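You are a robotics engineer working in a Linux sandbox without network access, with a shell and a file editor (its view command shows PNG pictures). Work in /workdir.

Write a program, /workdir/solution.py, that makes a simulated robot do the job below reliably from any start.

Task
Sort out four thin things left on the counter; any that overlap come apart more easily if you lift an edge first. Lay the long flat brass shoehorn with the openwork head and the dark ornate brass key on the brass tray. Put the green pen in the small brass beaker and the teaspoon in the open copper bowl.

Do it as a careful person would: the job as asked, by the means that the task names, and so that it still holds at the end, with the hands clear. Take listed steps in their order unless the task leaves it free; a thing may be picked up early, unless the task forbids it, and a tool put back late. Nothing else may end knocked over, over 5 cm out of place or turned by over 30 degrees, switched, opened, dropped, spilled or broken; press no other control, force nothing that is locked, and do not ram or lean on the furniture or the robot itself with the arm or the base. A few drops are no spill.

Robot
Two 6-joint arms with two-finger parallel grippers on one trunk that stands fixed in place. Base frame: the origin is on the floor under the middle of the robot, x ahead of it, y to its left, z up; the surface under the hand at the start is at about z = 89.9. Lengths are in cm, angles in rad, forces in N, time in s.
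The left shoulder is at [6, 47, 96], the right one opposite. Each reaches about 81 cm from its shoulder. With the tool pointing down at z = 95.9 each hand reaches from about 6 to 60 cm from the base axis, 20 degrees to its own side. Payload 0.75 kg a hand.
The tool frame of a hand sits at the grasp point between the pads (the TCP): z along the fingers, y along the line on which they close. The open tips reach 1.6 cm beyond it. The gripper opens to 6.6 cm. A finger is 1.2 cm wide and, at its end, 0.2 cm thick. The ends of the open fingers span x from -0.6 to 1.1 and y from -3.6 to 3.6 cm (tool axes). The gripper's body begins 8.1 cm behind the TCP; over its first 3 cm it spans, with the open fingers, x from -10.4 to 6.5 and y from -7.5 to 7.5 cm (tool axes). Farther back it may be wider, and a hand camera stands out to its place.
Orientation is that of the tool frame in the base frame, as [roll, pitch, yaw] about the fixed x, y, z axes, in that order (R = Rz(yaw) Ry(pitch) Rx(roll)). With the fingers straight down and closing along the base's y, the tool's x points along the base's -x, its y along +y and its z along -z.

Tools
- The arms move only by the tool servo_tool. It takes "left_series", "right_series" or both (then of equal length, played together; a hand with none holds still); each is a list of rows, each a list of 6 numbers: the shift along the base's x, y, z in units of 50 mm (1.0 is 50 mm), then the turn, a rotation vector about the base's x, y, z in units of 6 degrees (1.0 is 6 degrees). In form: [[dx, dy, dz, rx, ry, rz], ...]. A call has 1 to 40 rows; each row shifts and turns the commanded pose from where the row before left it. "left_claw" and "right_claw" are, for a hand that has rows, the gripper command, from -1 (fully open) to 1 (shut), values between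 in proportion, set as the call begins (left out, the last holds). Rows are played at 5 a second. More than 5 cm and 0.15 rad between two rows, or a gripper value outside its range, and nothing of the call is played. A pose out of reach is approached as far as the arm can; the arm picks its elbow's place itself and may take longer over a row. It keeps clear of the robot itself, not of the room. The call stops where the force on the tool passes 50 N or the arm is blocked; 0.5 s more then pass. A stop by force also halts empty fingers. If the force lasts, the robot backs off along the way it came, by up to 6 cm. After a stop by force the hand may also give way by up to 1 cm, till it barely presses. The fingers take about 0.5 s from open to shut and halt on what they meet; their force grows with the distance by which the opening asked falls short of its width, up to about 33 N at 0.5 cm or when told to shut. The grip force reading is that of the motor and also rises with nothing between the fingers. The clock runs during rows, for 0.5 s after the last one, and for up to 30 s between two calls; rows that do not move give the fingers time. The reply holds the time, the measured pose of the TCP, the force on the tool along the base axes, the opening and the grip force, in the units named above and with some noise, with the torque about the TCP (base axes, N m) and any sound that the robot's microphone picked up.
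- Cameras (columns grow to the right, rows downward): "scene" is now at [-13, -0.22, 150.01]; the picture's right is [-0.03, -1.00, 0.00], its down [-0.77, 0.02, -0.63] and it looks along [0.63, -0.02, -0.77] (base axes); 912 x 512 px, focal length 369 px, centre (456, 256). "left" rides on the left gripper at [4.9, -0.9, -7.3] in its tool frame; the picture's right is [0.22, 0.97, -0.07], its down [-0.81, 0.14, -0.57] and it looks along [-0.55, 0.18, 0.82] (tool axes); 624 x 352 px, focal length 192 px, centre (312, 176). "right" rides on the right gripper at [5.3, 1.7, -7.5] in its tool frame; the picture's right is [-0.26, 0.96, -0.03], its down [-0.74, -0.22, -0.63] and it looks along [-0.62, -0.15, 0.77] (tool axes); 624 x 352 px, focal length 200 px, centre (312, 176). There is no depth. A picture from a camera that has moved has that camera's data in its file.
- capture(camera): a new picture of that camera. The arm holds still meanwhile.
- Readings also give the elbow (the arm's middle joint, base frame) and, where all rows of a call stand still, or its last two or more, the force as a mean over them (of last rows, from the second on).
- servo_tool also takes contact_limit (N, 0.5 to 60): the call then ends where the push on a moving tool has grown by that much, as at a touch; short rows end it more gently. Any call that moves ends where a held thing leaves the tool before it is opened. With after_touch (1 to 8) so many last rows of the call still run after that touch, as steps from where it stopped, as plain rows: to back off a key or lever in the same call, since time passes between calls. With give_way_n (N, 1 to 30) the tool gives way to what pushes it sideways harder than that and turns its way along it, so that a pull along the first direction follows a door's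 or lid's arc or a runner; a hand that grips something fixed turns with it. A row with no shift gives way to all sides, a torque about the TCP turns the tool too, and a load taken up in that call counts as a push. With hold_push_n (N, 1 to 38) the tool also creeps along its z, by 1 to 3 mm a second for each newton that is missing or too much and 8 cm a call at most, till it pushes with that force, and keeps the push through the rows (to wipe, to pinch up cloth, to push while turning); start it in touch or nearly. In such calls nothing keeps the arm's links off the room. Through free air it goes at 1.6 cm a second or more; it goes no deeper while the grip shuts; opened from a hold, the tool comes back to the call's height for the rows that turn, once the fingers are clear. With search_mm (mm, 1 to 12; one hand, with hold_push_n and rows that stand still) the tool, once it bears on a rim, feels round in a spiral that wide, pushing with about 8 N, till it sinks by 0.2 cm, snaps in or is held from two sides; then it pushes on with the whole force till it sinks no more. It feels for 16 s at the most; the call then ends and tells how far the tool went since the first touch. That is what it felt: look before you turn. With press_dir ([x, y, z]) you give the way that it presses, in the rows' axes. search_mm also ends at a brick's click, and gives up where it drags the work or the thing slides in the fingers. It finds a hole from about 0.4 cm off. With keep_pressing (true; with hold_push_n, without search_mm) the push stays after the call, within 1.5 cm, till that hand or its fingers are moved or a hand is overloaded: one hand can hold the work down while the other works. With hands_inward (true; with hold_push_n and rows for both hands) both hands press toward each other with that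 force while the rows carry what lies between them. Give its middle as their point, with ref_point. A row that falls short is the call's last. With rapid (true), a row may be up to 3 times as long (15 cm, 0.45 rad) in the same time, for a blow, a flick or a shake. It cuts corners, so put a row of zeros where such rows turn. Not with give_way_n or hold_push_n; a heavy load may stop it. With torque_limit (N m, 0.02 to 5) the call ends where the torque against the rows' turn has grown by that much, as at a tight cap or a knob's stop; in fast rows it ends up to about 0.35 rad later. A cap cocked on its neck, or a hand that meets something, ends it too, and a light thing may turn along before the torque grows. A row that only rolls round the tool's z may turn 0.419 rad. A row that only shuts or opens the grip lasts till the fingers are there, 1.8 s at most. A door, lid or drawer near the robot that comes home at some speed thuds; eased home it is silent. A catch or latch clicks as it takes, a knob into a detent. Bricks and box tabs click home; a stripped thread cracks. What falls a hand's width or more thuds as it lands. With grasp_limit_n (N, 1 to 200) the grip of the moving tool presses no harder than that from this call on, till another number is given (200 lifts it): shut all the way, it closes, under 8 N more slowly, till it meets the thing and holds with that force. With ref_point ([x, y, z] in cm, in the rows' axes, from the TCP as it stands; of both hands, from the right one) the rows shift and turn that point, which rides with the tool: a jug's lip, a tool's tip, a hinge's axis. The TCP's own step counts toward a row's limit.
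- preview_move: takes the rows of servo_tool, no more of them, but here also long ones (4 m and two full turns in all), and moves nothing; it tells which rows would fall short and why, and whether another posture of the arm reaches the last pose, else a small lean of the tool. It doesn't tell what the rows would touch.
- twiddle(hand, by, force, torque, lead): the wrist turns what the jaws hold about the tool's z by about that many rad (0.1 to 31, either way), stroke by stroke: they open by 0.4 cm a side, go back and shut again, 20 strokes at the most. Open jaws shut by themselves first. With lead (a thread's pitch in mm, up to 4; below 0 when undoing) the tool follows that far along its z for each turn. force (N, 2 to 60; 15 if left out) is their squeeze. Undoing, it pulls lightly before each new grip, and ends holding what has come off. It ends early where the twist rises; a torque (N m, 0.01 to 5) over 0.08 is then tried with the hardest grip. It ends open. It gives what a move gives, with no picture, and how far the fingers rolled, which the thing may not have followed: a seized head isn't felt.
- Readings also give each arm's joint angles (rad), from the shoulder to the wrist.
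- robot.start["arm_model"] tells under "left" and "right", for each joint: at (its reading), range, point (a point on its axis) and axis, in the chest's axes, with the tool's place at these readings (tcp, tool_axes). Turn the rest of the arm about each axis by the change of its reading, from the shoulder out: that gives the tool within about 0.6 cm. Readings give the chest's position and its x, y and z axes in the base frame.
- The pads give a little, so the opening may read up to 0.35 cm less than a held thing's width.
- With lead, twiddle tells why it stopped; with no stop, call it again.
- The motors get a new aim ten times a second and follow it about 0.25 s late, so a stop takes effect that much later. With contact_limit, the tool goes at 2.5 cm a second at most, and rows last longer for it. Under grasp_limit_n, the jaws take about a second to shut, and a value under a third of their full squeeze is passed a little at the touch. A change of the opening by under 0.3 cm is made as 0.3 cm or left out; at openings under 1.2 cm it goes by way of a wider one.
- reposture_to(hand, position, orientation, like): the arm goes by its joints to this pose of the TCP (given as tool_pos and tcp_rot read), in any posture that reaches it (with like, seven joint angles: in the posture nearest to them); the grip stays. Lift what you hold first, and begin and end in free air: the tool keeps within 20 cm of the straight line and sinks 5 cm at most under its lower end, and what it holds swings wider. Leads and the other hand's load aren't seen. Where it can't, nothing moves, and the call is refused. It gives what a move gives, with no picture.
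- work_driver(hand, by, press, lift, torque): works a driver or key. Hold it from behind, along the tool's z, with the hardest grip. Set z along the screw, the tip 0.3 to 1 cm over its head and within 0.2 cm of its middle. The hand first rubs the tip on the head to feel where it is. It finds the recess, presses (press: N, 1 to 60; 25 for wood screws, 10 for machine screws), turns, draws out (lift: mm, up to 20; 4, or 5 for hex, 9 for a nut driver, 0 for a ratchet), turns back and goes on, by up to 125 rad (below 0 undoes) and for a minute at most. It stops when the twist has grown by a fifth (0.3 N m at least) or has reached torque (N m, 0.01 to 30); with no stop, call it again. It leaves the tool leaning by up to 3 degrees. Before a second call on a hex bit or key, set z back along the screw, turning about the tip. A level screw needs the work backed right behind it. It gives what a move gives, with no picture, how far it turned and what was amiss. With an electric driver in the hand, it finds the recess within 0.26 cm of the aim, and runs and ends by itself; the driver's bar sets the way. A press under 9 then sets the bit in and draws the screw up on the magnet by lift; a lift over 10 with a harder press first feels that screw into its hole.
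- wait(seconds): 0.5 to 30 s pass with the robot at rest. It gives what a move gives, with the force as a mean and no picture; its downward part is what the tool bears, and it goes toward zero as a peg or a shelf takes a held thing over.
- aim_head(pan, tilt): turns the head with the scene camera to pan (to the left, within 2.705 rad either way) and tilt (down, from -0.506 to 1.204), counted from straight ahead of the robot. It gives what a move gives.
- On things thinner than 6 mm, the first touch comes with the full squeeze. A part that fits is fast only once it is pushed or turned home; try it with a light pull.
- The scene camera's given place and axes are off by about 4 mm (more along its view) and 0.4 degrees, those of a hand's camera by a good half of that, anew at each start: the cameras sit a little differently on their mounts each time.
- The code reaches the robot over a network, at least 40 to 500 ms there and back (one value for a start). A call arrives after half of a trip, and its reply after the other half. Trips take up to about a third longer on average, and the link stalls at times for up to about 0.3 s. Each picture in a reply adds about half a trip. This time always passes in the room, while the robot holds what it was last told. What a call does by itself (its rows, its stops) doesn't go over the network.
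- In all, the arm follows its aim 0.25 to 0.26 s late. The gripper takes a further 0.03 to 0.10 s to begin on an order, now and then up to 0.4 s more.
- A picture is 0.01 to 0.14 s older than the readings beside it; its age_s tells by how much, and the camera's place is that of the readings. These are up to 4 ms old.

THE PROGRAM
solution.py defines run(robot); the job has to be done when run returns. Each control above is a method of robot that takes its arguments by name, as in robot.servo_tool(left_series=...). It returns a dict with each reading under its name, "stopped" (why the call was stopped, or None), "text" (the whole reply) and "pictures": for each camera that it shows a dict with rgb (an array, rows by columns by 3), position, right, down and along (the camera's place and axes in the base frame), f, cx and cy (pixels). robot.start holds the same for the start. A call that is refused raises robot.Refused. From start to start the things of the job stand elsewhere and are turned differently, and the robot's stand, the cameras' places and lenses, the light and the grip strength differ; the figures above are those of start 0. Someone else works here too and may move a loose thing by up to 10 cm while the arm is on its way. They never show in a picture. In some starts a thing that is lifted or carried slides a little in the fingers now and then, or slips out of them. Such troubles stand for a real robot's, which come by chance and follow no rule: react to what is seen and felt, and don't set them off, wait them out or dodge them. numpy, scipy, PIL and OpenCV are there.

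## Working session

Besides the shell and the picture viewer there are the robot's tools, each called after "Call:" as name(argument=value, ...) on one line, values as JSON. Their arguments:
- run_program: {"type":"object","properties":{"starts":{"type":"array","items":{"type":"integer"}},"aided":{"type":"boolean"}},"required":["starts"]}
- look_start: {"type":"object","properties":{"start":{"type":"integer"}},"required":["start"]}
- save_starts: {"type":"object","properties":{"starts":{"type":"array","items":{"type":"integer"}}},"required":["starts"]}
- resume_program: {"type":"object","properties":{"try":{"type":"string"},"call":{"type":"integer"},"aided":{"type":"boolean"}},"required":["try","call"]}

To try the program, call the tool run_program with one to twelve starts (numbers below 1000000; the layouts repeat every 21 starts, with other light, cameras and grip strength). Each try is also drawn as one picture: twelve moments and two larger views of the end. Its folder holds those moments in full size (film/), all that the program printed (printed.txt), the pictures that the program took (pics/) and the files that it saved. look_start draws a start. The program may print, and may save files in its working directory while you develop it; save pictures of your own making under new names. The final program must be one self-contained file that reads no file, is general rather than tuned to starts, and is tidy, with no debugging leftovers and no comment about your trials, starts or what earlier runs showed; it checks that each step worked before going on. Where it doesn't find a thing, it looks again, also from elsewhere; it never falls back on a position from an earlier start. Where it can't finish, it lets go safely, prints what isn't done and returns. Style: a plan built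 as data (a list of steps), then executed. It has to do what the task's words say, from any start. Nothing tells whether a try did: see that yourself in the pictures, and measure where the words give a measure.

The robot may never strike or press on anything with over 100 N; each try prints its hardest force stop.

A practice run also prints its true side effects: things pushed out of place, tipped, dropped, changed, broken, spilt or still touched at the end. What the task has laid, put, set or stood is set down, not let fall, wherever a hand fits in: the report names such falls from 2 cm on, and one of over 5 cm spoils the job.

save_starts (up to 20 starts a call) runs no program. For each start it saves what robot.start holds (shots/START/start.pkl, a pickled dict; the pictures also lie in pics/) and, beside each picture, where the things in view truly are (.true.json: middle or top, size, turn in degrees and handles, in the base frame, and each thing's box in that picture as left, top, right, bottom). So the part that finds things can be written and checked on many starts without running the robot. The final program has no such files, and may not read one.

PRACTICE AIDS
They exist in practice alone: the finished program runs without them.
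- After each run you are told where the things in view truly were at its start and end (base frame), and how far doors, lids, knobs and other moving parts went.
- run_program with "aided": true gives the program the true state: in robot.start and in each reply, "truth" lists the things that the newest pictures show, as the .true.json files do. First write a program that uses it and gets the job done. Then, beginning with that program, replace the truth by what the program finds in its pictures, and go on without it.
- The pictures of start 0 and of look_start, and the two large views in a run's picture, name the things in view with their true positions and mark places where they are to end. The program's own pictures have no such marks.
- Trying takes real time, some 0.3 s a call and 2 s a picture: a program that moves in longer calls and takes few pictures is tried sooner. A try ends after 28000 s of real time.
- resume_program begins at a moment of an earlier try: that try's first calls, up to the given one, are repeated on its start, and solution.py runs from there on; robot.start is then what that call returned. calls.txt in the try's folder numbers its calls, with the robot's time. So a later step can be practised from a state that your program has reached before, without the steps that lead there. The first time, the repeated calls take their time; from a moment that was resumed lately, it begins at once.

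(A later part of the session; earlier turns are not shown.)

```bash
cd /workdir && cat src/b_vision.py
```

```text
# ---------------------------------------------------------------- vision

# How a material stands out from its surroundings: weights on lightness, greenness and warmth.
BRASS, DARK, GREEN, BLACK, STEEL = (-0.7, 9, 9), (-2.6, 2.5, 1), (0, 1.8, -1), (-1.5, -1, -2.2), (0.3, -2.5, -4)
TARNISH, GOLD, COPPER, LIT, BRASS_ON_BRASS = (0, 12, 0), (-0.2, 3, 1.8), (0, -2, 3), (3, 0, 0), (-5, -4, 8)

# One half of each thing's outline as (x, y, z, material of the stretch that ends there).
# For the round vessels x points away from the camera.
OUTLINES = {
    "shoehorn": [(-12, 0, 0.3, None), (-11.8, 0.8, 0.4, BRASS), (-11.1, 1.13, 0.4, BRASS), (-4.5, 0.38, 0.35, BRASS),
                 (3.5, 0.38, 0.35, BRASS), (4.6, 1.7, 0.35, BRASS), (6.1, 2.4, 0.35, BRASS), (7.7, 2.4, 0.35, BRASS),
                 (9.2, 1.7, 0.35, BRASS), (10, 0.7, 0.35, BRASS)],
    "key": [(-5.8, 0, 0.3, None), (-5.5, 0.75, 0.3, BRASS), (-4.75, 1.05, 0.3, BRASS), (-4, 0.75, 0.3, BRASS),
            (-3.7, 0.32, 0.3, None), (1.1, 0.36, 0.3, DARK), (1.1, 1.6, 0.3, DARK), (1.7, 2.5, 0.3, DARK),
            (2.6, 2.5, 0.3, DARK), (3.2, 1.7, 0.3, DARK), (3.6, 1.2, 0.3, None), (4.5, 1.55, 0.3, DARK),
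            (5.4, 1.1, 0.3, DARK), (5.8, 0, 0.3, DARK)],
    "pen": [(-6.3, 0, 0.5, None), (-6.2, 0.42, 0.5, GREEN), (-3, 0.52, 0.5, GREEN), (1.75, 0.52, 0.5, GREEN),
            (5.15, 0.5, 0.5, BLACK), (6.6, 0.2, 0.5, STEEL)],
    "teaspoon": [(-7, 0, 0.1, None), (-6.6, 0.38, 0.1, STEEL), (-1.9, 0.32, 0.6, STEEL), (2.4, 0.25, 1.2, STEEL),
                 (3.2, 1, 1.1, STEEL), (4.5, 1.42, 1.1, STEEL), (6.2, 1, 1.2, STEEL), (7, 0, 1.2, STEEL)],
    "tray": [(-13, 0, 0.9, None), (-13, 8.2, 0.9, TARNISH), (-12.2, 9, 0.9, None), (12.2, 9, 0.9, TARNISH),
             (13, 8.2, 0.9, None), (13, 0, 0.9, TARNISH)],
    "beaker": [(-2.5, 0, 1, None), (-1.9, 1.7, 1, GOLD), (-0.7, 2.6, 2, GOLD), (-0.2, 3.2, 7.5, GOLD),
               (2.2, 2.4, 7.5, GOLD), (3.3, 0, 7.5, GOLD)],
    "bowl": [(-5.2, 0, 0.5, None), (-4.5, 2.7, 0.5, COPPER), (-3.2, 4.6, 1.5, COPPER), (-1.9, 5.7, 5, COPPER),
             (1.4, 5.4, 5, COPPER), (3.9, 3.4, 5, COPPER), (5, 0, 5, COPPER)],
    "counter edge": [(0, 0, 0, None), (0, 36, 0, LIT)],
}
OUTLINES["shoehorn on tray"] = [(x, y, z, BRASS_ON_BRASS) for x, y, z, _ in OUTLINES["shoehorn"]]
LANDMARKS = ["counter edge", "beaker", "bowl", "tray"]
# The corners of a finger in the tool frame, y from its pad.
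FINGER_CORNERS = np.array([(x, y, z) for back, front, thickness, z in
                           [(-0.5, 0.9, 0.2, 1.6), (-1.6, 2, 3.7, -3.2), (-1.7, 2.1, 4, -5), (-1.6, 2, 3.2, -7)]
                           for x in (back, front) for y in (0, thickness)])

Match = namedtuple("Match", "score pose")


def best(matches):
    return max(matches, key=lambda match: match.score)


def probes(name, margin):
    """Points just inside and outside both sides of an outline (n x 4 x 3), and their materials."""
    spacing, depth = (1.2, margin) if name in LANDMARKS else (0.8, 0.25)
    points, materials = [], []
    for start, end in zip(OUTLINES[name], OUTLINES[name][1:]):
        if end[3] is None:
            continue
        way = np.subtract(end[:3], start[:3])
        normal = np.array([-way[1], way[0] + way[2], 0]) / np.hypot(way[1], way[0] + way[2])
        count = int(length(way) / spacing + 1.5)
        for share in (np.arange(count) + 0.5) / count:
            edge = start[:3] + share * way
            pair = np.array([edge - depth * normal, edge + margin * normal])
            points.append([*pair, *(pair * [1, -1, 1])])
            materials.append(end[3])
    return np.array(points), np.array(materials, np.float32)


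def evidence(inside_left, outside_left, inside_right, outside_right):
    """How much the contrasts on the two sides speak for a thing being there; 0 where they are hidden."""
    left, right = inside_left - outside_left, inside_right - outside_right
    both = 0.7 * np.tanh(np.fmin(left, right)) + 0.3 * np.tanh(np.fmax(left, right)) - 0.25
    return np.nan_to_num(np.where(np.isnan(left + right), both / 2, both))


class View:
    """A picture as lightness, greenness and warmth, with NaN where the robot is in the way."""

    def __init__(self, picture):
        self.position, self.focus = np.array(picture["position"]), picture["f"]
        self.axes = np.array([picture["right"], picture["down"], picture["along"]])
        self.centre = np.array([picture["cx"], picture["cy"]]) - 0.5
        logs = np.log(cv2.GaussianBlur(np.float32(picture["rgb"]), (0, 0), 0.7) + 8)
        self.cues = logs @ np.float32([[1 / 3, 1 / 3, 1 / 3], [-1, 2, -1], [1, 0, -1]]).T

    def project(self, points):
        local = (points - self.position) @ self.axes.T
        return self.centre + self.focus * local[..., :2] / np.maximum(local[..., 2:], 0.1)

    def hide(self, corners):
        cv2.fillConvexPoly(self.cues, cv2.convexHull(np.int32(self.project(corners))), (np.nan,) * 3)

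    def hide_fingers(self, arm):
        for side in (-1, 1):
            self.hide(apply(arm.pose, (FINGER_CORNERS + [0, arm.opening / 2 - 0.1, 0]) * [1, side, 1]))

    def hide_balls(self, centres, radii):
        directions = np.column_stack(combinations([-1, -0.35, 0.35, 1], [-1, 0, 1], [-1, 0, 1]))
        for centre, radius in zip(centres, radii):
            self.hide(centre + radius * directions / length(directions)[:, None])

    def sample(self, points):
        pixels = np.float32(self.project(points)).reshape(len(points), -1, 2)
        return cv2.remap(self.cues, pixels, None, cv2.INTER_LINEAR, borderValue=(np.nan,) * 3).reshape(points.shape)

    def margin(self, name, pose):
        """How far from an edge the blur has faded."""
        return (0.3 if name in LANDMARKS else 0.15) + 1.7 * length(pose[:3, 3] - self.position) / self.focus

    def scores(self, name, poses):
        points, materials = probes(name, self.margin(name, poses[0]))
        cues = self.sample(apply(poses, points.reshape(-1, 3))).reshape(len(poses), -1, 4, 3)
        return evidence(*np.einsum("nmkc,mc->knm", cues, materials)).mean(-1)

    def search(self, name, middle, reach, yaws, cell, **fit):
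        """The best match of a thing lying level, on a grid round the middle (a pose)."""
        points, materials = probes(name, self.margin(name, middle))
        border = int(length(points[..., :2]).max() / cell) + 2
        half = np.int32(np.divide(reach, cell))
        x, y = np.meshgrid(*[cell * np.arange(-n, n + 1) for n in half + border], indexing="ij")
        layers = {z: self.sample(apply(middle, np.dstack([x, y, np.full_like(x, z)])))
                  for z in set(np.round(points[:, 0, 2] * 4) / 4)}
        maps = [layers[np.round(probe[0, 2] * 4) / 4] @ material for probe, material in zip(points, materials)]
        matches = []
        for yaw in yaws:
            cells = np.int32(np.round(apply(turn("z", yaw), points)[..., :2] / cell)) + border
            total = 0
            for cue, probe in zip(maps, cells):
                total += evidence(*[cue[i:i + 2 * half[0] + 1, j:j + 2 * half[1] + 1] for i, j in probe])
            place = cell * (np.unravel_index(total.argmax(), total.shape) - half)
            matches.append(Match(total.max() / len(points), middle @ shift(*place) @ turn("z", yaw)))
        distinct = []
        for _, pose in sorted(matches, key=lambda match: -match.score):
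            if all(length((pose - other) @ [12, 0, 0, 1]) > 2 for other in distinct):
                distinct.append(pose)
        return best(self.refine(name, pose, **fit) for pose in distinct[:4])

    def refine(self, name, pose, spread=(0.3, 0.3, 0, 0, 0, 3), pivot=0.0):
        """Fits the outline closely. The spread is the likely shift and turn along x, y and z about the pivot."""
        random = np.random.default_rng(0)
        mean, width = np.zeros(7), np.ones(7)
        for _ in range(12):
            trials = mean + width * random.standard_normal((300, 7))
            trials[0] = mean
            x, y, z, roll, pitch, yaw, growth = (trials * [*spread, 0.025]).T
            poses = pose @ shift(x + pivot, y, z) @ turn("z", yaw) @ turn("y", pitch) @ turn("x", roll)
            sizes = np.eye(4) + growth[:, None, None] * np.diag([1, 1, 1, 0])
            scores = self.scores(name, poses @ sizes @ shift(-pivot))
            elite = trials[np.argsort(0.004 * (trials ** 2).sum(1) - scores)[:30]]
            mean, width = elite.mean(0), 0.4 * width + 0.6 * elite.std(0)
        return Match(scores[0], poses[0] @ shift(-pivot))

    def find(self, name, level):
        """The best match within the arms' reach."""
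        if name == "counter edge":
            return self.search(name, shift(29, 0, level), (10, 0), np.arange(-30, 30, 0.5), 0.3)
        if name == "tray":
            return self.search(name, shift(56, 0, level), (25, 46), np.arange(0, 180, 4), 0.5)
        if name in WALLS:
            return self.search(name, shift(54, 0, level), (23, 46), [-15, 0, 15, 30], 0.4)
        return self.search(name, shift(45, 0, level), (25, 48), np.arange(0, 360, 4), 0.3)

    def find_around(self, name, middle):
        return self.search(name, middle, (12, 12), np.arange(0, 360, 3), 0.25)

    def find_on_tray(self, name, tray):
        name = "shoehorn on tray" if name == "shoehorn" else name
        return self.search(name, tray @ shift(z=FLOORS["tray"]), TRAY_FLOOR_HALF, np.arange(0, 360, 2), 0.2)

    def find_close(self, name, pose, reach, pivot):
        """The best match in a close view of an item that should be near this pose."""
        return best(self.search(look, pose, reach, np.arange(-16, 17, 2), 0.15, spread=(0.6, 0.25, 0.1, 0, 3, 2),
                                pivot=pivot) for look in OUTLINES if look.startswith(name))

    def find_in_vessel(self, name, vessel, vessel_pose):
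        """The best match of an item that stands on a vessel's floor and leans on its rim."""
        radius, height = WALLS[vessel][-1]
        foot, aside, yaw, end = combinations(np.arange(0.6 - radius, 2.1, 0.5), np.arange(-2, 2.1, 0.4),
                                             np.arange(0, 360, 4), [0, 180])
        tilt = np.degrees(np.arctan2(height - FLOORS[vessel], radius - 0.5 - foot))
        poses = (vessel_pose @ turn("z", yaw) @ shift(foot, aside, FLOORS[vessel]) @ turn("y", -tilt)
                 @ shift(7) @ turn("z", end))
        camera = apply(np.linalg.inv(poses), [self.position])[:, 0]
        poses = poses @ turn("x", np.degrees(np.arctan2(-camera[:, 1], camera[:, 2]))) @ shift(z=-ITEMS[name].height)
        scores = np.concatenate([self.scores(name, batch) for batch in np.array_split(poses, 20)])
        scores *= length(camera[:, 1:]) / length(camera)
        return Match(scores.max(), poses[scores.argmax()])

    def hide_thing(self, name, pose):
        """Keeps what has been found from being taken for something else; of the tray, only its rim."""
        if name == "counter edge":
            self.hide(apply(pose, [(x, y, 0) for x in (-4, 0) for y in (-60, 60)]))
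            return
        half = np.array([point[:3] for point in OUTLINES[name]], float)
        for stretch in np.stack([half[:-1], half[1:]], 1):
            if name == "tray":
                band = np.r_[stretch * [0.82, 0.68, 1], stretch * [1.02, 1.03, 1]]
                self.hide(apply(pose, band))
                self.hide(apply(pose, band * [1, -1, 1]))
            else:
                self.hide(apply(pose, np.r_[stretch, stretch * [1, -1, 1]]))
```

```bash
cd /workdir && cat src/d_plan.py src/e_job.py
```

```text
# ---------------------------------------------------------------- planning

def item_balls(name):
    """Balls that cover an item, in its own frame."""
    return np.array([(x, 0, ITEMS[name].height, r) for x, r in ITEMS[name].discs])


def wall_distance(wall, radius, height):
    distance = np.inf
    for (r0, h0), (r1, h1) in zip(wall, wall[1:]):
        dr, dh = r1 - r0, h1 - h0
        share = np.clip(((radius - r0) * dr + (height - h0) * dh) / (dr * dr + dh * dh), 0, 1)
        distance = np.minimum(distance, np.hypot(radius - r0 - share * dr, height - h0 - share * dh))
    return distance


class World:
    """Where things were last seen."""

    def __init__(self, level, viewpoint):
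        self.level, self.viewpoint = level, np.asarray(viewpoint)
        self.poses = {}
        self.filled = set()
        self.ground = np.zeros((0, 2))

    def distance(self, points):
        """How far points are from the vessels and from what sticks out of them."""
        height, distance = points[..., 2] - self.level, np.full(points.shape[:-1], np.inf)
        for name, wall in WALLS.items():
            if name in self.poses:
                if name in self.filled:
                    wall = wall + [{"beaker": (7, 12.5), "bowl": (9, 7)}[name]]
                radius = length(points[..., :2] - self.poses[name][:2, 3])
                distance = np.minimum(distance, wall_distance(wall, radius, height))
        return distance

    def clearance(self, arm, poses, opening):
        """The room left round the fingers and round the rest of the hand, at each tool pose."""
        fingers, body = arm.balls(opening)
        points = apply(poses, body[:, :3])
        room = np.minimum(self.distance(points), points[..., 2] - self.level - TRAY_HEIGHT)
        return ((self.distance(apply(poses, fingers[:, :3])) - fingers[:, 3]).min(-1),
                (room - body[:, 3]).min(-1))

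    def gap(self, points, ignore=None):
        """How far points are from the items, seen from above."""
        gap = np.full(points.shape[:-1], np.inf)
        for name in ITEMS.keys() & self.poses.keys() - {ignore}:
            balls = item_balls(name)
            for centre, radius in zip(apply(self.poses[name], balls[:, :3]), balls[:, 3]):
                gap = np.minimum(gap, length(points[..., :2] - centre[:2]) - radius)
        return gap

    def room(self, points, ignore=None):
        """How far points on the counter are from everything on it."""
        room = np.minimum(self.gap(points, ignore), self.distance(points) - 2)
        if "tray" in self.poses:
            outside = np.abs(apply(np.linalg.inv(self.poses["tray"]), points)[..., :2]) - TRAY_HALF
            room = np.minimum(room, outside.max(-1))
        if "counter edge" in self.poses:
            room = np.minimum(room, apply(np.linalg.inv(self.poses["counter edge"]), points)[..., 0])
        return room

    def mark_ground(self):
        """Notes grid points that lie between the things, and so on the counter."""
        hull = cv2.convexHull(np.float32([pose[:2, 3] for pose in self.poses.values()]))
        grid = zip(*combinations(np.arange(20.0, 58, 4), np.arange(-60.0, 60, 5)))
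        self.ground = np.array([point for point in grid if cv2.pointPolygonTest(hull, point, True) > -3])


# Ways to set an item down: its poses, their costs and the offsets from which it is lowered.
Spots = namedtuple("Spots", "place poses costs entries")
Route = namedtuple("Route", "cost arm grip grasp place spot entry")


def grasps(grip):
    """Tool poses in an item's frame, with the fingertips on the surface, and their costs."""
    flip, lean, cant = combinations([0, 180], *[np.arange(-most, most + 1, 7) for most in (grip.lean, grip.cant)])
    corner = 0.6 * np.sin(np.radians(lean))
    depth = (grip.height - grip.opening / 2 * np.sin(np.radians(np.abs(cant)))) / np.cos(np.radians(cant))
    poses = (shift(grip.x, 0, grip.height) @ turn("z", flip) @ turn("x", cant)
             @ shift(-corner, 0, np.abs(corner) - depth) @ turn("y", lean) @ DOWN @ shift(-0.25, 0, -FINGERTIP))
    return poses, 3 * (lean / grip.lean) ** 2 + (cant / 11) ** 2


def tray_overhang(name, poses, tray):
    """How far an item reaches beyond the tray's flat floor."""
    balls = item_balls(name)
    points = apply(np.linalg.inv(tray) @ poses, balls[:, :3])
    return (np.abs(points[..., :2]) + balls[:, 3:] - TRAY_FLOOR_HALF).max((-1, -2))


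def lies_on_tray(name, pose, tray):
    return tray_overhang(name, pose, tray) < (TRAY_HALF - TRAY_FLOOR_HALF).min()


def tray_spots(world, name, grip):
    x, y, yaw = combinations(np.arange(-7, 7.1, 0.5), np.arange(-4, 4.1, 0.5), np.arange(0, 360, 5))
    poses = world.poses["tray"] @ shift(x, y, FLOORS["tray"]) @ turn("z", yaw)
    overhang, balls = tray_overhang(name, poses, world.poses["tray"]), item_balls(name)
    gap = (world.gap(apply(poses, balls[:, :3]), name) - balls[:, 3]).min(-1)
    costs = (excess(overhang, -0.3) / 0.7) ** 2 + (excess(2.0, gap) / 0.7) ** 2
    best = [np.flatnonzero(yaw == angle)[costs[yaw == angle].argmin()] for angle in np.unique(yaw)]
    pitches = [-10, 0, 10] if name == "key" else [0]
    index, roll, pitch = combinations([i for i in best if overhang[i] < 1.9], np.arange(-24, 25, 8), pitches)
    tilted = turn("y", pitch) @ turn("x", roll)
    lowest = (apply(tilted, balls[:, :3] * [1, 0, 0])[..., 2] - np.abs(tilted[:, 2, 1:2]) * balls[:, 3]).min(-1)
    return Spots("tray", poses[index] @ shift(z=-lowest) @ tilted,
                 costs[index] - costs.min() + (roll / 18) ** 2 + (pitch / 12) ** 2,
                 np.tile([0, 0, 3.5], (len(index), 1)))


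def beaker_spots(world, name, grip):
    """The pen stands nearly upright on the end that is farther from the fingers."""
    yaw, tilt, roll = combinations(np.arange(0, 360, 15), [12, 20], np.arange(-180, 180, 30))
    base = world.poses["beaker"] @ turn("z", yaw)
    aside = 3.0 * np.tan(np.radians(tilt))
    poses = (base @ shift(aside, 0, FLOORS["beaker"] + 0.3) @ turn("y", 90 - tilt) @ turn("x", roll)
             @ shift(-7.1, 0, -ITEMS[name].height) @ turn("z", 180 * (grip.x > 0)))
    costs = (roll / 70) ** 2 + ((20 - tilt) / 12) ** 2 + (grip.x > 0)
    return Spots("beaker", poses, costs, [0, 0, 8.5] - aside[:, None] * base[:, :3, 0])


def bowl_spots(world, name, grip):
    """The spoon's scoop is on the bowl's floor and its handle slants up over the rim."""
    yaw, tilt, roll = combinations(np.arange(0, 360, 15), [36, 44, 52, 60], np.arange(-60, 61, 15))
    base = world.poses["bowl"] @ turn("z", yaw)
    scoop = np.hypot(2.3 * np.sin(np.radians(tilt)), np.cos(np.radians(tilt)))
    poses = (base @ shift(1.3, 0, FLOORS["bowl"] + scoop) @ turn("y", tilt) @ turn("x", roll)
             @ shift(-4.7, 0, -1))
    return Spots("bowl", poses, (roll / 40) ** 2 + ((tilt - 36) / 14) ** 2, np.tile([0, 0, 6.0], (len(yaw), 1)))


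HOVER = np.array([0, 0, 3.0])


def tool_costs(world, arm, poses, entries, opening):
    """The cost of working at each tool pose and of coming in to it; infinite where it can't be done."""
    raised = poses.copy()
    raised[..., :3, 3] += entries
    costs = np.where(length(arm.wrist(raised)) < 60, 0.0, np.inf)
    near = np.isfinite(costs)
    costs[near] = np.maximum(arm.strain(poses[near]), arm.strain(raised[near]))
    near = np.isfinite(costs)
    fingers, body = world.clearance(arm, poses[near], opening)
    costs[near] += np.where((fingers > 0.2) & (body > 0.6),
                            (excess(1.6, fingers) / 0.6) ** 2 + (excess(2.5, body) / 0.9) ** 2, np.inf)
    return costs


def hidden_share(world, arm, poses, vessel):
    """How much of a vessel the arm hides from the scene camera, at each tool pose."""
    radius, height = WALLS[vessel][-1]
    marks = [(0, 0, height), (-radius, 0, height / 3), (0, radius, height / 2), (0, -radius, height / 2)]
    rays = world.poses[vessel][:3, 3] + marks - world.viewpoint
    centres, radii = arm.outline(poses, 1)
    centres -= world.viewpoint
    aside = (centres ** 2).sum(-1, keepdims=True) - (centres @ rays.T / length(rays)) ** 2
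    return (aside < radii[:, None] ** 2).any(-2).mean(-1)


def release_opening(name):
    return ITEMS[name].width + 1.2


def spot_costs(world, arm, name, spots, grasp_poses):
    """A table of costs: a row for each spot, a column for each grasp."""
    poses = spots.poses[:, None] @ grasp_poses
    costs = spots.costs[:, None] + tool_costs(world, arm, poses, spots.entries[:, None], release_opening(name))
    if spots.place in WALLS:
        i, j = np.nonzero(np.isfinite(costs))
        costs[i, j] += 4 * hidden_share(world, arm, shift(*spots.entries[i].T) @ poses[i, j], spots.place) ** 2
    return costs


def counter_spots(world, name, grip=None):
    """Free places on the counter where an item can wait for a better grasp or for the other hand."""
    index, yaw = combinations(np.arange(len(world.ground)), np.arange(0, 360, 30))
    poses = shift(*world.ground[index].T, world.level) @ turn("z", yaw)
    balls = item_balls(name)
    room = (world.room(apply(poses, balls[:, :3]), name) - balls[:, 3]).min(-1)
    return Spots("counter", poses[room > 2], excess(4, room[room > 2]), np.tile(HOVER, ((room > 2).sum(), 1)))


SPOTS = {"tray": tray_spots, "beaker": beaker_spots, "bowl": bowl_spots, "counter": counter_spots}


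def plan_route(world, arms, step, detour_cost=9.0):
    """The best hand, grasp and spot for a step, by way of the counter if no hand can do it at once."""
    name, routes, ways = step.item, [], []
    stops = counter_spots(world, name)
    onward = np.full(len(stops.poses), np.inf)
    for arm in arms:
        for grip in ITEMS[name].grips:
            poses, costs = grasps(grip)
            spots = SPOTS[step.place](world, name, grip)
            take = costs + tool_costs(world, arm, world.poses[name] @ poses, HOVER, grip.opening)
            put, stop = (spot_costs(world, arm, name, where, poses) for where in (spots, stops))
            onward = np.minimum(onward, (stop + costs + put.min(0)).min(1) + detour_cost)
            ways.append((arm, grip, poses, take, spots, put, stop))
    for arm, grip, poses, take, spots, put, stop in ways:
        for where, total in ((spots, take + put), (stops, take + stop + onward[:, None])):
            if np.isfinite(total).any():
                i, j = np.unravel_index(total.argmin(), total.shape)
                routes.append(Route(total[i, j], arm, grip, poses[j], where.place, where.poses[i], where.entries[i]))
    if not routes:
        raise Setback("no hand can reach it and take it there")
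    return min(routes, key=lambda route: route.cost)


def plan_spot(world, route, name, place):
    """The route with the best spot for an item that is in the hand already."""
    spots = SPOTS[place](world, name, route.grip)
    costs = spot_costs(world, route.arm, name, spots, route.grasp[None])[:, 0]
    if not np.isfinite(costs).any():
        raise Setback(f"the {place} can't be reached with this grasp")
    change = (spots.poses @ route.grasp - route.arm.command)[:, :3]
    i = (costs + 0.4 * length(length(change[..., :3])) + 0.02 * length(change[..., 3])).argmin()
    return route._replace(cost=costs[i], place=place, spot=spots.poses[i], entry=spots.entries[i])


def plan_path(world, arm, goal, opening, load=None):
    """The lowest way to the goal on which the hand and its load (balls in the tool frame) stay clear."""
    start, paths = arm.command, []
    low, high = sorted([start[2, 3], goal[2, 3]])
    for height in [low, (low + high) / 2, *(high + np.arange(0, 16, 3))]:
        corners = [arm.within_reach(shift(z=height - pose[2, 3]) @ pose, 59)
                   for pose in (start, goal) if height > pose[2, 3]]
        stations = [start, *corners, goal]
        legs = list(zip(stations, stations[1:]))
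        fine = np.concatenate([[start], *[arm.between(a, b, 1.0) for a, b in legs]])
        room = np.minimum(*world.clearance(arm, fine, opening))
        if load is not None:
            points = apply(fine, load[:, :3])
            free = np.minimum(world.distance(points) - load[:, 3], points[..., 2] - world.level - 1)
            room = np.minimum(room, free.min(-1))
        along = np.r_[0, np.cumsum(length(np.diff(fine[:, :3, 3], axis=0)))]
        wanted = np.minimum(np.minimum(room[0] + 0.1 * along, room[-1] + 0.1 * (along[-1] - along)), 2.8)
        lack = (wanted - room).max() + excess(arm.angles(fine)[3].max(), 124)
        paths.append((max(lack, 0.3), np.concatenate([arm.between(a, b) for a, b in legs])))
        if lack <= 0.3:
            break
    return min(paths, key=lambda path: path[0])[1]



# ---------------------------------------------------------------- the job

ROUGH_LEVEL = 90.0
MOST_ATTEMPTS = 8
PLACES = dict(PLAN)
PLAINEST_FIRST = ["pen", "key", "shoehorn", "teaspoon"]
# The least score of a thing that is expected there, of one found by searching, and of one that overrules the first.
FAINT, CLEAR, STRONG = 0.15, 0.25, 0.42
IN_VESSEL = {"beaker": 0.09, "bowl": 0.22}


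class Job:
    def __init__(self, robot):
        self.robot = robot
        self.arms = [Arm(robot, side) for side in ("left", "right")]
        self.world = World(ROUGH_LEVEL, robot.start["pictures"]["scene"]["position"])
        self.last_known = {}
        self.delivered = set()
        self.misses = {name: [] for name in ITEMS}
        self.held = self.route = None

    def scene_view(self):
        view = View(self.robot.capture(camera="scene")["pictures"]["scene"])
        for arm in self.arms:
            centres, radii = arm.outline(arm.pose, arm.opening)
            view.hide_balls(centres, radii + 1.3)
        return view

    def hand_view(self, arm):
        view = View(self.robot.capture(camera=arm.side)["pictures"][arm.side])
        view.hide_fingers(arm)
        return view

    def views(self):
        """Pictures of the counter: from the head, then from each hand held high over it."""
        yield self.scene_view()
        for arm in self.arms:
            self.travel(arm, arm.lookout)
            view = self.hand_view(arm)
            self.travel(arm, arm.rest)
            yield view

    def survey(self, steps):
        """Finds everything anew, looking from elsewhere while a thing of these steps is missing."""
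        world = self.world
        poses, filled = {}, set()
        for view in self.views():
            self.read(view, poses, filled)
            world.poses.update(poses)
            if all(step.place in poses and (step.item in poses or step.place in filled) for step in steps):
                break
        world.poses, world.filled = poses, filled

    def read(self, view, poses, filled):
        """Adds what a view shows to the poses and to the vessels that hold their item."""
        for name in LANDMARKS:
            match = view.find(name, self.world.level)
            if match.score > CLEAR:
                poses.setdefault(name, match.pose)
        inside = {}
        for item, place in PLAN:
            if place in WALLS and place in poses and item in self.delivered:
                match = view.find_in_vessel(item, place, poses[place])
                if match.score > IN_VESSEL[place]:
                    inside[item] = match.pose
        for name, pose in [*poses.items(), *inside.items()]:
            view.hide_thing(name, pose)
        for item in PLAINEST_FIRST:
            if item in poses or PLACES[item] in filled:
                continue
            match = self.best_sighting(view, item, poses.get("tray"))
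            if match.score > (STRONG if item in inside else CLEAR):
                poses[item] = self.last_known[item] = match.pose
                view.hide_thing(item, match.pose)
            elif item in inside:
                filled.add(PLACES[item])

    def best_sighting(self, view, name, tray):
        """The best match of an item: rather near where it was, and not where the hand twice saw nothing."""
        view, level, last = copy.deepcopy(view), self.world.level, self.last_known.get(name)
        for first, second in zip(self.misses[name], self.misses[name][1:]):
            if apart(first, second) < 2:
                view.hide_thing(name, second @ np.diag([1.2, 2, 1, 1]))
        matches = [view.find(name, level)]
        if tray is not None:
            score, pose = view.find_on_tray(name, tray)
            expected = name in self.delivered and PLACES[name] == "tray" and lies_on_tray(name, pose, tray)
            matches.append(Match(score + 0.15 * (expected and score > CLEAR), pose))
        if last is None:
            return best(matches)
        matches.append(view.find_around(name, shift(*last[:2, 3], level)))
        return best(Match(score - 0.15 * (apart(pose, last) > 14), pose) for score, pose in matches)

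    def is_done(self, step):
        poses = self.world.poses
        if step.place != "tray":
            return step.place in self.world.filled
        return step.item in poses and "tray" in poses and lies_on_tray(step.item, poses[step.item], poses["tray"])

    def travel(self, arm, goal):
        if self.held:
            load = item_balls(self.held)
            load[:, :3] = apply(np.linalg.inv(self.route.grasp), load[:, :3])
            arm.follow(plan_path(self.world, arm, goal, arm.opening, load))
        else:
            arm.follow(plan_path(self.world, arm, goal, FULL_OPENING), FULL_OPENING)

    def prepare(self):
        """Clears the view, and feels for the counter's height at a free place between the things."""
        world = self.world
        for arm in self.arms:
            arm.move(arm.rest, stride=3)
        self.robot.aim_head(pan=0.0, tilt=0.8)
        self.survey(PLAN)
        world.mark_ground()
        poses = shift(*world.ground.T, world.level + FINGERTIP) @ DOWN
        crowding = excess(6, world.room(poses[:, :3, 3])) ** 2
        costs = np.array([crowding + tool_costs(world, arm, poses, HOVER, FULL_OPENING)
                          + np.abs(length(arm.wrist(poses)) - 48) / 10 for arm in self.arms])
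        if not np.isfinite(costs).any():
            raise Setback("there is no free place to feel for the counter")
        side, index = np.unravel_index(costs.argmin(), costs.shape)
        arm = self.arms[side]
        self.travel(arm, shift(z=5) @ poses[index])
        arm.set_opening(0.6)
        if arm.lower_to(poses[index], reserve=2.0) or arm.lower_to(shift(z=-3) @ poses[index], reserve=2.0):
            world.level = arm.height - FINGERTIP
        self.park(arm)

    def sight(self, name, reach, least):
        """Finds an item with the hand's camera, near where it was; gives the tool pose that takes it."""
        route, expected = self.route, self.world.poses[name]
        match = self.hand_view(route.arm).find_close(name, expected, reach, route.grip.x)
        if match.score < least:
            self.misses[name].append(expected)
            raise Setback("it is not where it was seen")
        x, y, _ = apply(match.pose, [[route.grip.x, 0, 0]])[0]
        self.world.poses[name] = shift(x, y, expected[2, 3]) @ turn("z", heading(match.pose)) @ shift(-route.grip.x)
        goal = self.world.poses[name] @ route.grasp
        if apart(goal, route.arm.within_reach(goal)) > 0:
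            raise Setback("it lies out of reach for this grasp")
        return goal

    def straddle(self, name):
        """Lowers the open fingers to the surface on either side of an item, steering by the hand's camera."""
        arm, grip = self.route.arm, self.route.grip
        self.travel(arm, arm.within_reach(self.world.poses[name] @ self.route.grasp @ shift(z=-10), 59))
        goal = self.sight(name, (4, 3), CLEAR)
        arm.move(shift(*HOVER) @ goal, grip.opening, stride=1)
        for _ in range(3):
            arm.lower_to(shift(z=1.4) @ self.sight(name, (3, 2.5), FAINT))
            goal = self.sight(name, (1.5, 1.5), FAINT)
            arm.aim(goal, arm.command[2, 3])
            arm.lower_to(goal, reserve=1.0)
            along, across, _ = apply(np.linalg.inv(arm.pose), [self.sight(name, (1.5, 1.5), FAINT)[:3, 3]])[0]
            if abs(along) < 0.9 and abs(across) < (grip.opening - ITEMS[name].width) / 2:
                return
            arm.lift_off(2.5)
        raise Setback("the fingers did not get round it")

    def check_hold(self):
        if self.route.arm.opening < 0.06:
            raise Setback("it is not between the fingers")

    def take(self, name):
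        arm = self.route.arm
        self.straddle(name)
        self.held = name
        self.delivered.discard(name)
        arm.set_opening(0)
        self.check_hold()
        arm.lift_off(3)
        self.check_hold()

    def has_moved(self, place, lowered):
        """Checks a place with the scene camera, past the arm, and notes where it has gone."""
        view, known = self.scene_view(), self.world.poses[place]
        match, still = view.find(place, self.world.level), view.scores(place, known[None])[0]
        way = apart(match.pose, known)
        if way > 1 + 2 * lowered and match.score > max(CLEAR, still + 0.1) + 0.15 * lowered:
            self.world.poses[place] = match.pose
            return True
        if way > 2 and still < FAINT and not lowered:
            raise Setback(f"the {place} is no longer to be seen")
        return False

    def bring(self):
        """Carries the held item over its spot and lowers it, following the place if that is moved."""
        arm, place = self.route.arm, self.route.place
        for _ in range(4):
            goal = self.route.spot @ self.route.grasp
            above = shift(*self.route.entry) @ goal
            self.travel(arm, above)
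            arm.rise_to(above)
            self.check_hold()
            if place == "counter" or not self.has_moved(place, lowered=False):
                arm.lower_to(goal)
                if place == "counter" or not self.has_moved(place, lowered=True):
                    return
                arm.lift_off(self.route.entry[2])
            self.route = plan_spot(self.world, self.route, self.held, place)
        raise Setback(f"the {place} does not stay in its place")

    def let_go(self):
        """Opens the fingers, and notes whether the item was last over its place."""
        arm, name = self.route.arm, self.held
        place = PLACES[name]
        last = arm.pose @ np.linalg.inv(self.route.grasp)
        if apart(last, self.world.poses[place]) < (WALLS[place][-1][0] + 1 if place in WALLS else 10):
            self.delivered.add(name)
        self.last_known[name], self.held = last, None
        arm.set_opening(release_opening(name))

    def park(self, arm):
        """Draws the empty hand out along its fingers and takes it to its rest."""
        level = abs(arm.pose[2, 2]) < 0.8 and arm.height > self.world.level + 4
        if level:
            arm.heave(1.5)
            arm.move(arm.command @ shift(z=-2), max(arm.opening, 2.5), stride=1)
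        arm.lift_off(1.5 if level else 3)
        arm.move(arm.within_reach(shift(z=2) @ arm.command @ shift(z=-4), 59.5), stride=1)
        self.world.filled |= {place for item, place in PLAN if item in self.delivered}
        self.travel(arm, arm.rest)

    def carry_out(self, step):
        missing = [name for name in step if name not in self.world.poses]
        if missing:
            raise Setback(f"the {missing[0]} is not to be seen")
        self.route = plan_route(self.world, self.arms, step)
        self.take(step.item)
        self.bring()
        self.let_go()

    def tidy_up(self):
        """Sets down whatever is still held and takes the hands clear."""
        for _ in range(3):
            try:
                if self.held:
                    arm = self.route.arm
                    if arm.opening > 0.06 and arm.height > self.world.level + 3:
                        self.route = plan_spot(self.world, self.route, self.held, "counter")
                        self.bring()
                    self.let_go()
                for arm in self.arms:
                    if apart(arm.command, arm.rest) > 3:
                        self.park(arm)
                return
            except Setback as setback:
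                print(f"While taking the hands clear: {setback}")


def run(robot):
    job, attempts = Job(robot), Counter()
    job.prepare()
    while True:
        pending = [step for step in PLAN if attempts[step] < MOST_ATTEMPTS]
        job.survey(pending)
        step = next((step for step in pending if not job.is_done(step)), None)
        if step is None:
            break
        attempts[step] += 1
        try:
            job.carry_out(step)
        except Setback as setback:
            print(f"The {step.item}, attempt {attempts[step]}: {setback}")
        job.tidy_up()
    for step in PLAN:
        print(f"{'Done' if job.is_done(step) else 'Not done'}: {step.item} to the {step.place}")
```

```bash
cd /workdir && cat src/z_spy.py rep.py sv.py trace.py ed.py dev.py; ls runs 2>/dev/null; ls tries 2>/dev/null
```

```text
# ================= development only
import pickle, traceback, time as _time
np.set_printoptions(precision=2, suppress=True, linewidth=200)
NAMES={'brass big key':'key','brass shoehorn':'shoehorn','pen':'pen','teaspoon':'teaspoon','brass beaker':'beaker','copper weighing bowl':'bowl','tarnished brass tray':'tray'}
LOG=[]
TRUTH={}
def note(tag,**k): LOG.append(('note',tag,k))
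class Spy:
    def __init__(s,robot):
        s._r=robot; s.start=robot.start; s.Refused=robot.Refused; s._log('start',{},robot.start)
    def _log(s,name,k,r):
        q=dict(r); q['pictures']={c:{**p,'rgb':cv2.imencode('.png',p['rgb'])[1]} for c,p in r['pictures'].items()}
        for t in r.get('truth',[]):
            if t['name'] in NAMES: TRUTH[NAMES[t['name']]]=t
        LOG.append((name,k,q))
    def __getattr__(s,name):
        def f(**k):
            r=getattr(s._r,name)(**k); s._log(name,k,r); return r
        return f
def _wrap(name):
    f=getattr(Job,name)
    def state(j,a):
        r=j.route
        return dict(args=[x for x in a if isinstance(x,(str,bool,float))],level=j.world.level,poses=dict(j.world.poses),filled=set(j.world.filled),held=j.held,
                    route=r and dict(cost=r.cost,side=r.arm.side,gx=r.grip.x,grasp=r.grasp,place=r.place,spot=r.spot,sag=r.arm.sag))
    def g(j,*a,**k):
        note('>'+name,**state(j,a))
        try: r=f(j,*a,**k)
        except Setback as e: note('!'+name,why=str(e),**state(j,a)); raise
        note('<'+name,**state(j,a)); return r
    setattr(Job,name,g)
if 'Job' in globals():
    for _n in('survey','straddle','take','bring','let_go','park','sight','has_moved'): _wrap(_n)
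    def _wv(name):
        f=getattr(View,name)
        def g(v,*a,**k):
            m=f(v,*a,**k); note('='+name,name=a[0],score=m.score,pose=m.pose); return m
        setattr(View,name,g)
    for _n in('find','find_on_tray','find_in_vessel','find_close','find_around'):
        if hasattr(View,_n): _wv(_n)
_run=run
def run(robot):
    try: _run(Spy(robot))
    except Exception: print(traceback.format_exc())
    finally: pickle.dump(LOG,open('log.pkl','wb'))
from dev import *
import sys
def rep(run,verbose=True):
    L=loadlog(run);T={};q=None;line='';fs={};n=-1;sl=[]
    def tp(nm):
        t=T[nm];return shift(*t['centre'][:2],0)@turn('z',t['yaw']+{'shoehorn':-90,'key':90}.get(nm,0))
    print('==',run);first=True;ws=[]
    for name,k,r in L:
        if name!='note':
            n+=1
            if 'time' in r:q=r
            for t in r.get('truth',[]):
                if t['name'] in NAMES:T[NAMES[t['name']]]=t
            continue
        ro=r.get('route');h=ro and ro['side']
        if h: P=shift(*q[h+'_tool_pos']);P[:3,:3]=Rot.from_euler('xyz',q[h+'_tcp_rot']).as_matrix();w=q[h+'_gripper_width']
        if k=='>survey': fs=[]
        if k[0]=='=' and k!='=find_close': fs.append('%s%s%.2f'%('' if k in('=find_around','=find_on_tray') else ' '+r['name'][:2],{'=find':'','=find_on_tray':'T','=find_in_vessel':'V','=find_around':'A'}[k],r['score']))
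        if k=='<survey':
            e={m:(p-tp(m))[:2,3] for m,p in r['poses'].items() if m in T}
            if line: print(line)
            line='';print(' #%d t%.0f'%(n,q['time']),''.join(fs).replace('0.','.'),*([' lev %.2f'%(r['level']-T['beaker']['foot_top_z'][0]),np.median(list(e.values()),0)] if e else []),*['BAD %s %s'%(m,v) for m,v in e.items() if length(v)>2.2])
        if k=='>take':
            it=r['args'][0];g=r['poses'][it]@ro['grasp'];line='   %s %s>%s c%.1f g%.1f l%.0f c%.0f s%+.0f|'%(it,h[0],ro['place'],ro['cost'],ro['gx'],np.degrees(np.arcsin(g[2,0])),np.degrees(np.arcsin(g[2,1])),ro['grasp'][0,0]);C={m:tp(m) for m in FLOORS if m in T}
        if k in('sight','=find_close'): line+=' %.2f'%r['score']
        if k=='<straddle': line+=' e%s'%(np.linalg.inv(P)@r['poses'][it]@ro['grasp'])[:3,3].round(1)
        if k=='<take': line+=' w%.2f'%w
        if k=='=find' : last=r
        if k=='>has_moved': known=r['poses'][r['args'][0]]
        if k=='<has_moved': line+=' m%.2f/%.1f'%(last['score'],length((last['pose']-known)[:2,3]))
        if k=='<bring':
            line+=' down dz%.1f sag%.1f w%.2f'%(P[2,3]-(ro['spot']@ro['grasp'])[2,3],ro['sag'],w)
            if T and ro['place'] in T: line+=' err%s'%(np.array(T[it]['centre'])-apply(ro['spot'],[[0,0,ITEMS[it].height]])[0]+np.r_[(r['poses'][ro['place']]-tp(ro['place']))[:2,3],0]).round(1)
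        if k[0]=='!' and k!='!sight' and k!='!straddle': line+=' !!%s t%.0f %s'%(k,q['time'],r['why'][:64].split(': ')[-1])
        if k=='<park' and line and T: line+=' '+' '.join('%s moved %s'%(m,(tp(m)-C[m])[:2,3]) for m in C if length((tp(m)-C[m])[:2,3])>.35)
    if line: print(line)
if __name__=='__main__':
    for a in sys.argv[1:]:
        for r in ([a] if '.' in a else [a+'.'+d.split('start')[1] for d in sorted(glob.glob('runs/%03d_*'%int(a)))]): rep(r)
"""draw the matches that follow given calls"""
from dev import *
import sys
def pics(run):
    L=loadlog(run);n=-1;out={};cur=None;T={}
    for name,k,r in L:
        if name=='note':
            if cur and (k[0]=='=' or k=='sight'): cur['m'].append((k,r))
            if 'level' in r: st=r
            continue
        n+=1
        if name=='start': start=r;st=None
        if 'time' in r:q=r
        for t in r.get('truth',[]):
            if t['name'] in NAMES: T[NAMES[t['name']]]=t
        if name=='capture':
            p=r['pictures'][k['camera']];p['rgb']=cv2.imdecode(p['rgb'],1);cur=out[n]=dict(pic=p,cam=k['camera'],reading=q,start=start,m=[],truth=dict(T),state=st,n=n,run=run)
    return out
if __name__=='__main__':
    ims=[];ls=[]
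    for a in sys.argv[1:]:
        if '.' in a: P=pics(a);run=a;continue
        s=P[max(n for n in P if n<=int(a))];v=View(s['pic']);k=3 if s['cam']=='scene' else 1.5
        im=cv2.resize(bright(s['pic']),None,fx=k,fy=k,interpolation=cv2.INTER_CUBIC)
        for kk,r in s['m']:
            if r['score']>.2 or s['cam']!='scene': draw(im,v,r['name'],r['pose'],k,(255,255,0) if kk=='=find' else (255,0,255))
        ims.append(im[125*3:301*3,310*3:622*3] if s['cam']=='scene' else im);ls.append('%s #%d'%(run,s['n']))
    mont(ims,2,'tmp/z.png',ls)
from dev import *
import sys
run=sys.argv[1];t0,t1=map(float,sys.argv[2:4]);names=sys.argv[4:]
L=loadlog(run);n=-1
for name,k,r in L:
    if name=='note': continue
    n+=1
    if name!='servo_tool' or not t0<=r['time']<=t1: continue
    h='left' if 'left_series' in k else 'right';rows=np.array(k[h+'_series'])
    print(n,r['time'],h[0],len(rows),rows.sum(0)[:3]*5,r[h+'_tool_pos'],'F',r[h+'_wrist_force'][2],'w',r[h+'_gripper_width'],[(t['centre'],t['yaw'],t['tilt']) for m in names for t in r.get('truth',[]) if NAMES.get(t['name'])==m],*[l for l in r['text'].split('\n') if not l.startswith(('left_','right_','chest','head','time',h+' joints','truth'))])
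def sub(p,*pairs):
    s=open(p).read()
    for a,b in pairs:
        assert s.count(a)==1,(p,a,s.count(a))
        s=s.replace(a,b)
    open(p,'w').write(s)
def cut(p,a,b,new):
    s=open(p).read();i=s.index(a);j=s.index(b,i) if b else len(s)
    open(p,'w').write(s[:i]+new+s[j:])
import numpy as np,cv2,pickle,json,glob
from scipy.spatial.transform import Rotation as Rot
from mont import mont
np.set_printoptions(precision=2,suppress=True,linewidth=200)
def project(p,P):
    d=np.asarray(P,float)-p['position']; z=d@p['along']
    z=np.where(z>1e-3,z,1e-3)
    return np.stack([p['cx']+p['f']*(d@p['right'])/z-.5,p['cy']+p['f']*(d@p['down'])/z-.5],-1)
def rect(p,z,x0,x1,y0,y1,res):
    xs=np.arange(x1,x0,-res);ys=np.arange(y1,y0,-res)
    X,Y=np.meshgrid(xs,ys,indexing='ij')
    uv=project(p,np.stack([X,Y,X*0+z],-1)).astype(np.float32)
    im=cv2.remap(np.ascontiguousarray(p['rgb'][...,::-1]),uv[...,0],uv[...,1],cv2.INTER_CUBIC)
    return im,(lambda q:(int(round((y1-q[1])/res)),int(round((x1-q[0])/res))))
def axis(t):
    a=t['yaw']+(-90 if t['name']=='brass shoehorn' else 90 if t['name']=='brass big key' else 0)
    L,W=(t['size'][2],t['size'][0]) if t['name'] in('brass shoehorn','brass big key') else t['size'][:2]
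    return np.radians(a),L,W
def drawtruth(im,px,truth):
    for t in truth:
        if 'size' not in t: continue
        a,L,W=axis(t);u=np.array([np.cos(a),np.sin(a)]);v=np.array([-u[1],u[0]]);c=np.array(t['centre'][:2])
        cv2.polylines(im,[np.array([px(c+i*u*L/2+j*v*W/2) for i,j in((1,1),(1,-1),(-1,-1),(-1,1))])],True,(255,255,0),1)
        cv2.line(im,px(c),px(c+u*L/2),(255,0,0),1)
def itemview(p,t,z,L,W,res=0.025,off=(0,0,0),grid=True):
    a,_,_=axis(t);a+=np.radians(off[2]);u=np.array([np.cos(a),np.sin(a),0]);v=np.array([-u[1],u[0],0]);c=np.array([*t['centre'][:2],z])+off[0]*u+off[1]*v
    U,V=np.meshgrid(np.arange(-L,L,res),np.arange(W,-W,-res))
    uv=project(p,c+U[...,None]*u+V[...,None]*v).astype(np.float32)
    im=cv2.remap(np.ascontiguousarray(p['rgb'][...,::-1]),uv[...,0],uv[...,1],cv2.INTER_CUBIC)
    if grid:
        for i in range(-int(L),int(L)+1):
            for j in range(-int(W),int(W)+1):
                cv2.circle(im,(int((i+L)/res),int((W-j)/res)),1 if i%5 or j%5 else 3,(255,255,0),-1)
    return im
NAMES={'brass big key':'key','brass shoehorn':'shoehorn','pen':'pen','teaspoon':'teaspoon','brass beaker':'beaker','copper weighing bowl':'bowl','tarnished brass tray':'tray'}
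def shots(run):
    """every picture of a run with tag, readings and truth"""
    L=loadlog(run);T={};tag=('start',{});out=[]
    for name,k,r in L:
        if name=='note': tag=(k,r);continue
        if name=='start': start=r
        if 'time' in r: q=r
        for t in r.get('truth',[]):
            if t['name'] in NAMES: T[NAMES[t['name']]]=t
        for c,p in r['pictures'].items():
            p['rgb']=cv2.imdecode(p['rgb'],1)
            out.append(dict(run=run,tag=tag[0],info=tag[1],cam=c,pic=p,reading=q,truth=dict(T),start=start))
    return out

def rundir(run):
    run=str(run)
    if '.' in run: a,b=run.split('.');return f'runs/{int(a):03d}_start{b}'
    return glob.glob(f'runs/{int(run):03d}_*')[0]
def loadlog(run): return pickle.load(open(rundir(run)+'/log.pkl','rb'))
def bright(p,g=.7): return (255*(p['rgb'][...,::-1]/255)**g).astype(np.uint8).copy()
class R_: pass
def startshot(s):
    d=pickle.load(open(f'shots/{s}/start.pkl','rb'));T={}
    for c in('left','right','scene'):
        T.update({NAMES[t['name']]:t for t in json.load(open(f'shots/{s}/pics/000_{c}.true.json'))['things'] if t['name'] in NAMES})
    return dict(run=f's{s}',tag='start',info={},cam='scene',pic=d['pictures']['scene'],reading=d,truth=T,start=d)
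exec(''.join(open(f'src/{f}.py').read() for f in('a_base','c_arm','b_vision','d_plan')))
def mkarms(s):
    r=R_();r.start=s['start'];A={h:Arm(r,h) for h in('left','right')}
    for a in A.values():a.reading=s['reading']
    return A
def tpose(s,n,z=None):
    t=s['truth'][n]
    return shift(*t['centre'][:2],lev(s) if z is None else z)@turn('z',t['yaw']+{'shoehorn':-90,'key':90}.get(n,0))
def lev(s): return s['truth']['beaker']['foot_top_z'][0]
def mkview(s):
    v=View(s['pic']);A=mkarms(s)
    if s['cam']=='scene':
        for a in A.values(): v.hide_balls(*a.outline(a.pose,a.opening))
    else: v.hide_fingers(A[s['cam']])
    return v
def draw(im,v,n,pose,k=1,col=(255,255,0)):
    o=np.array([p[:3] for p in OUTLINES[n]],float);o=np.r_[o,o[::-1]*[1,-1,1]]
    cv2.polylines(im,[np.int32((v.project(apply(pose,o))+.5)*k*16)],True,col,1,cv2.LINE_AA,4)
def wrap(a,m=360): return (a+m/2)%m-m/2
STARTS=[s for s in range(62) if s%21!=20]
def contrasts(v,n,pose):
    p,m=probes(n,v.margin(n,pose));c=v.sample(apply(pose,p.reshape(-1,3))[None]).reshape(p.shape)
    c=c.reshape(-1,2,2,3);return c[...,0,:]-c[...,1,:],p.reshape(-1,2,2,3)
def visible(v,n,pose): return np.isfinite(contrasts(v,n,pose)[0][...,0]).mean()
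RUNS=['4.0','5.1','5.2','5.3','5.4','5.6','5.16']
002_start0
003_start3
004_start0
005_start1
005_start16
005_start2
005_start3
005_start4
005_start6
008_start1
009_start1
009_start2
010_start11
010_start12
010_start5
010_start7
010_start8
010_start9
```

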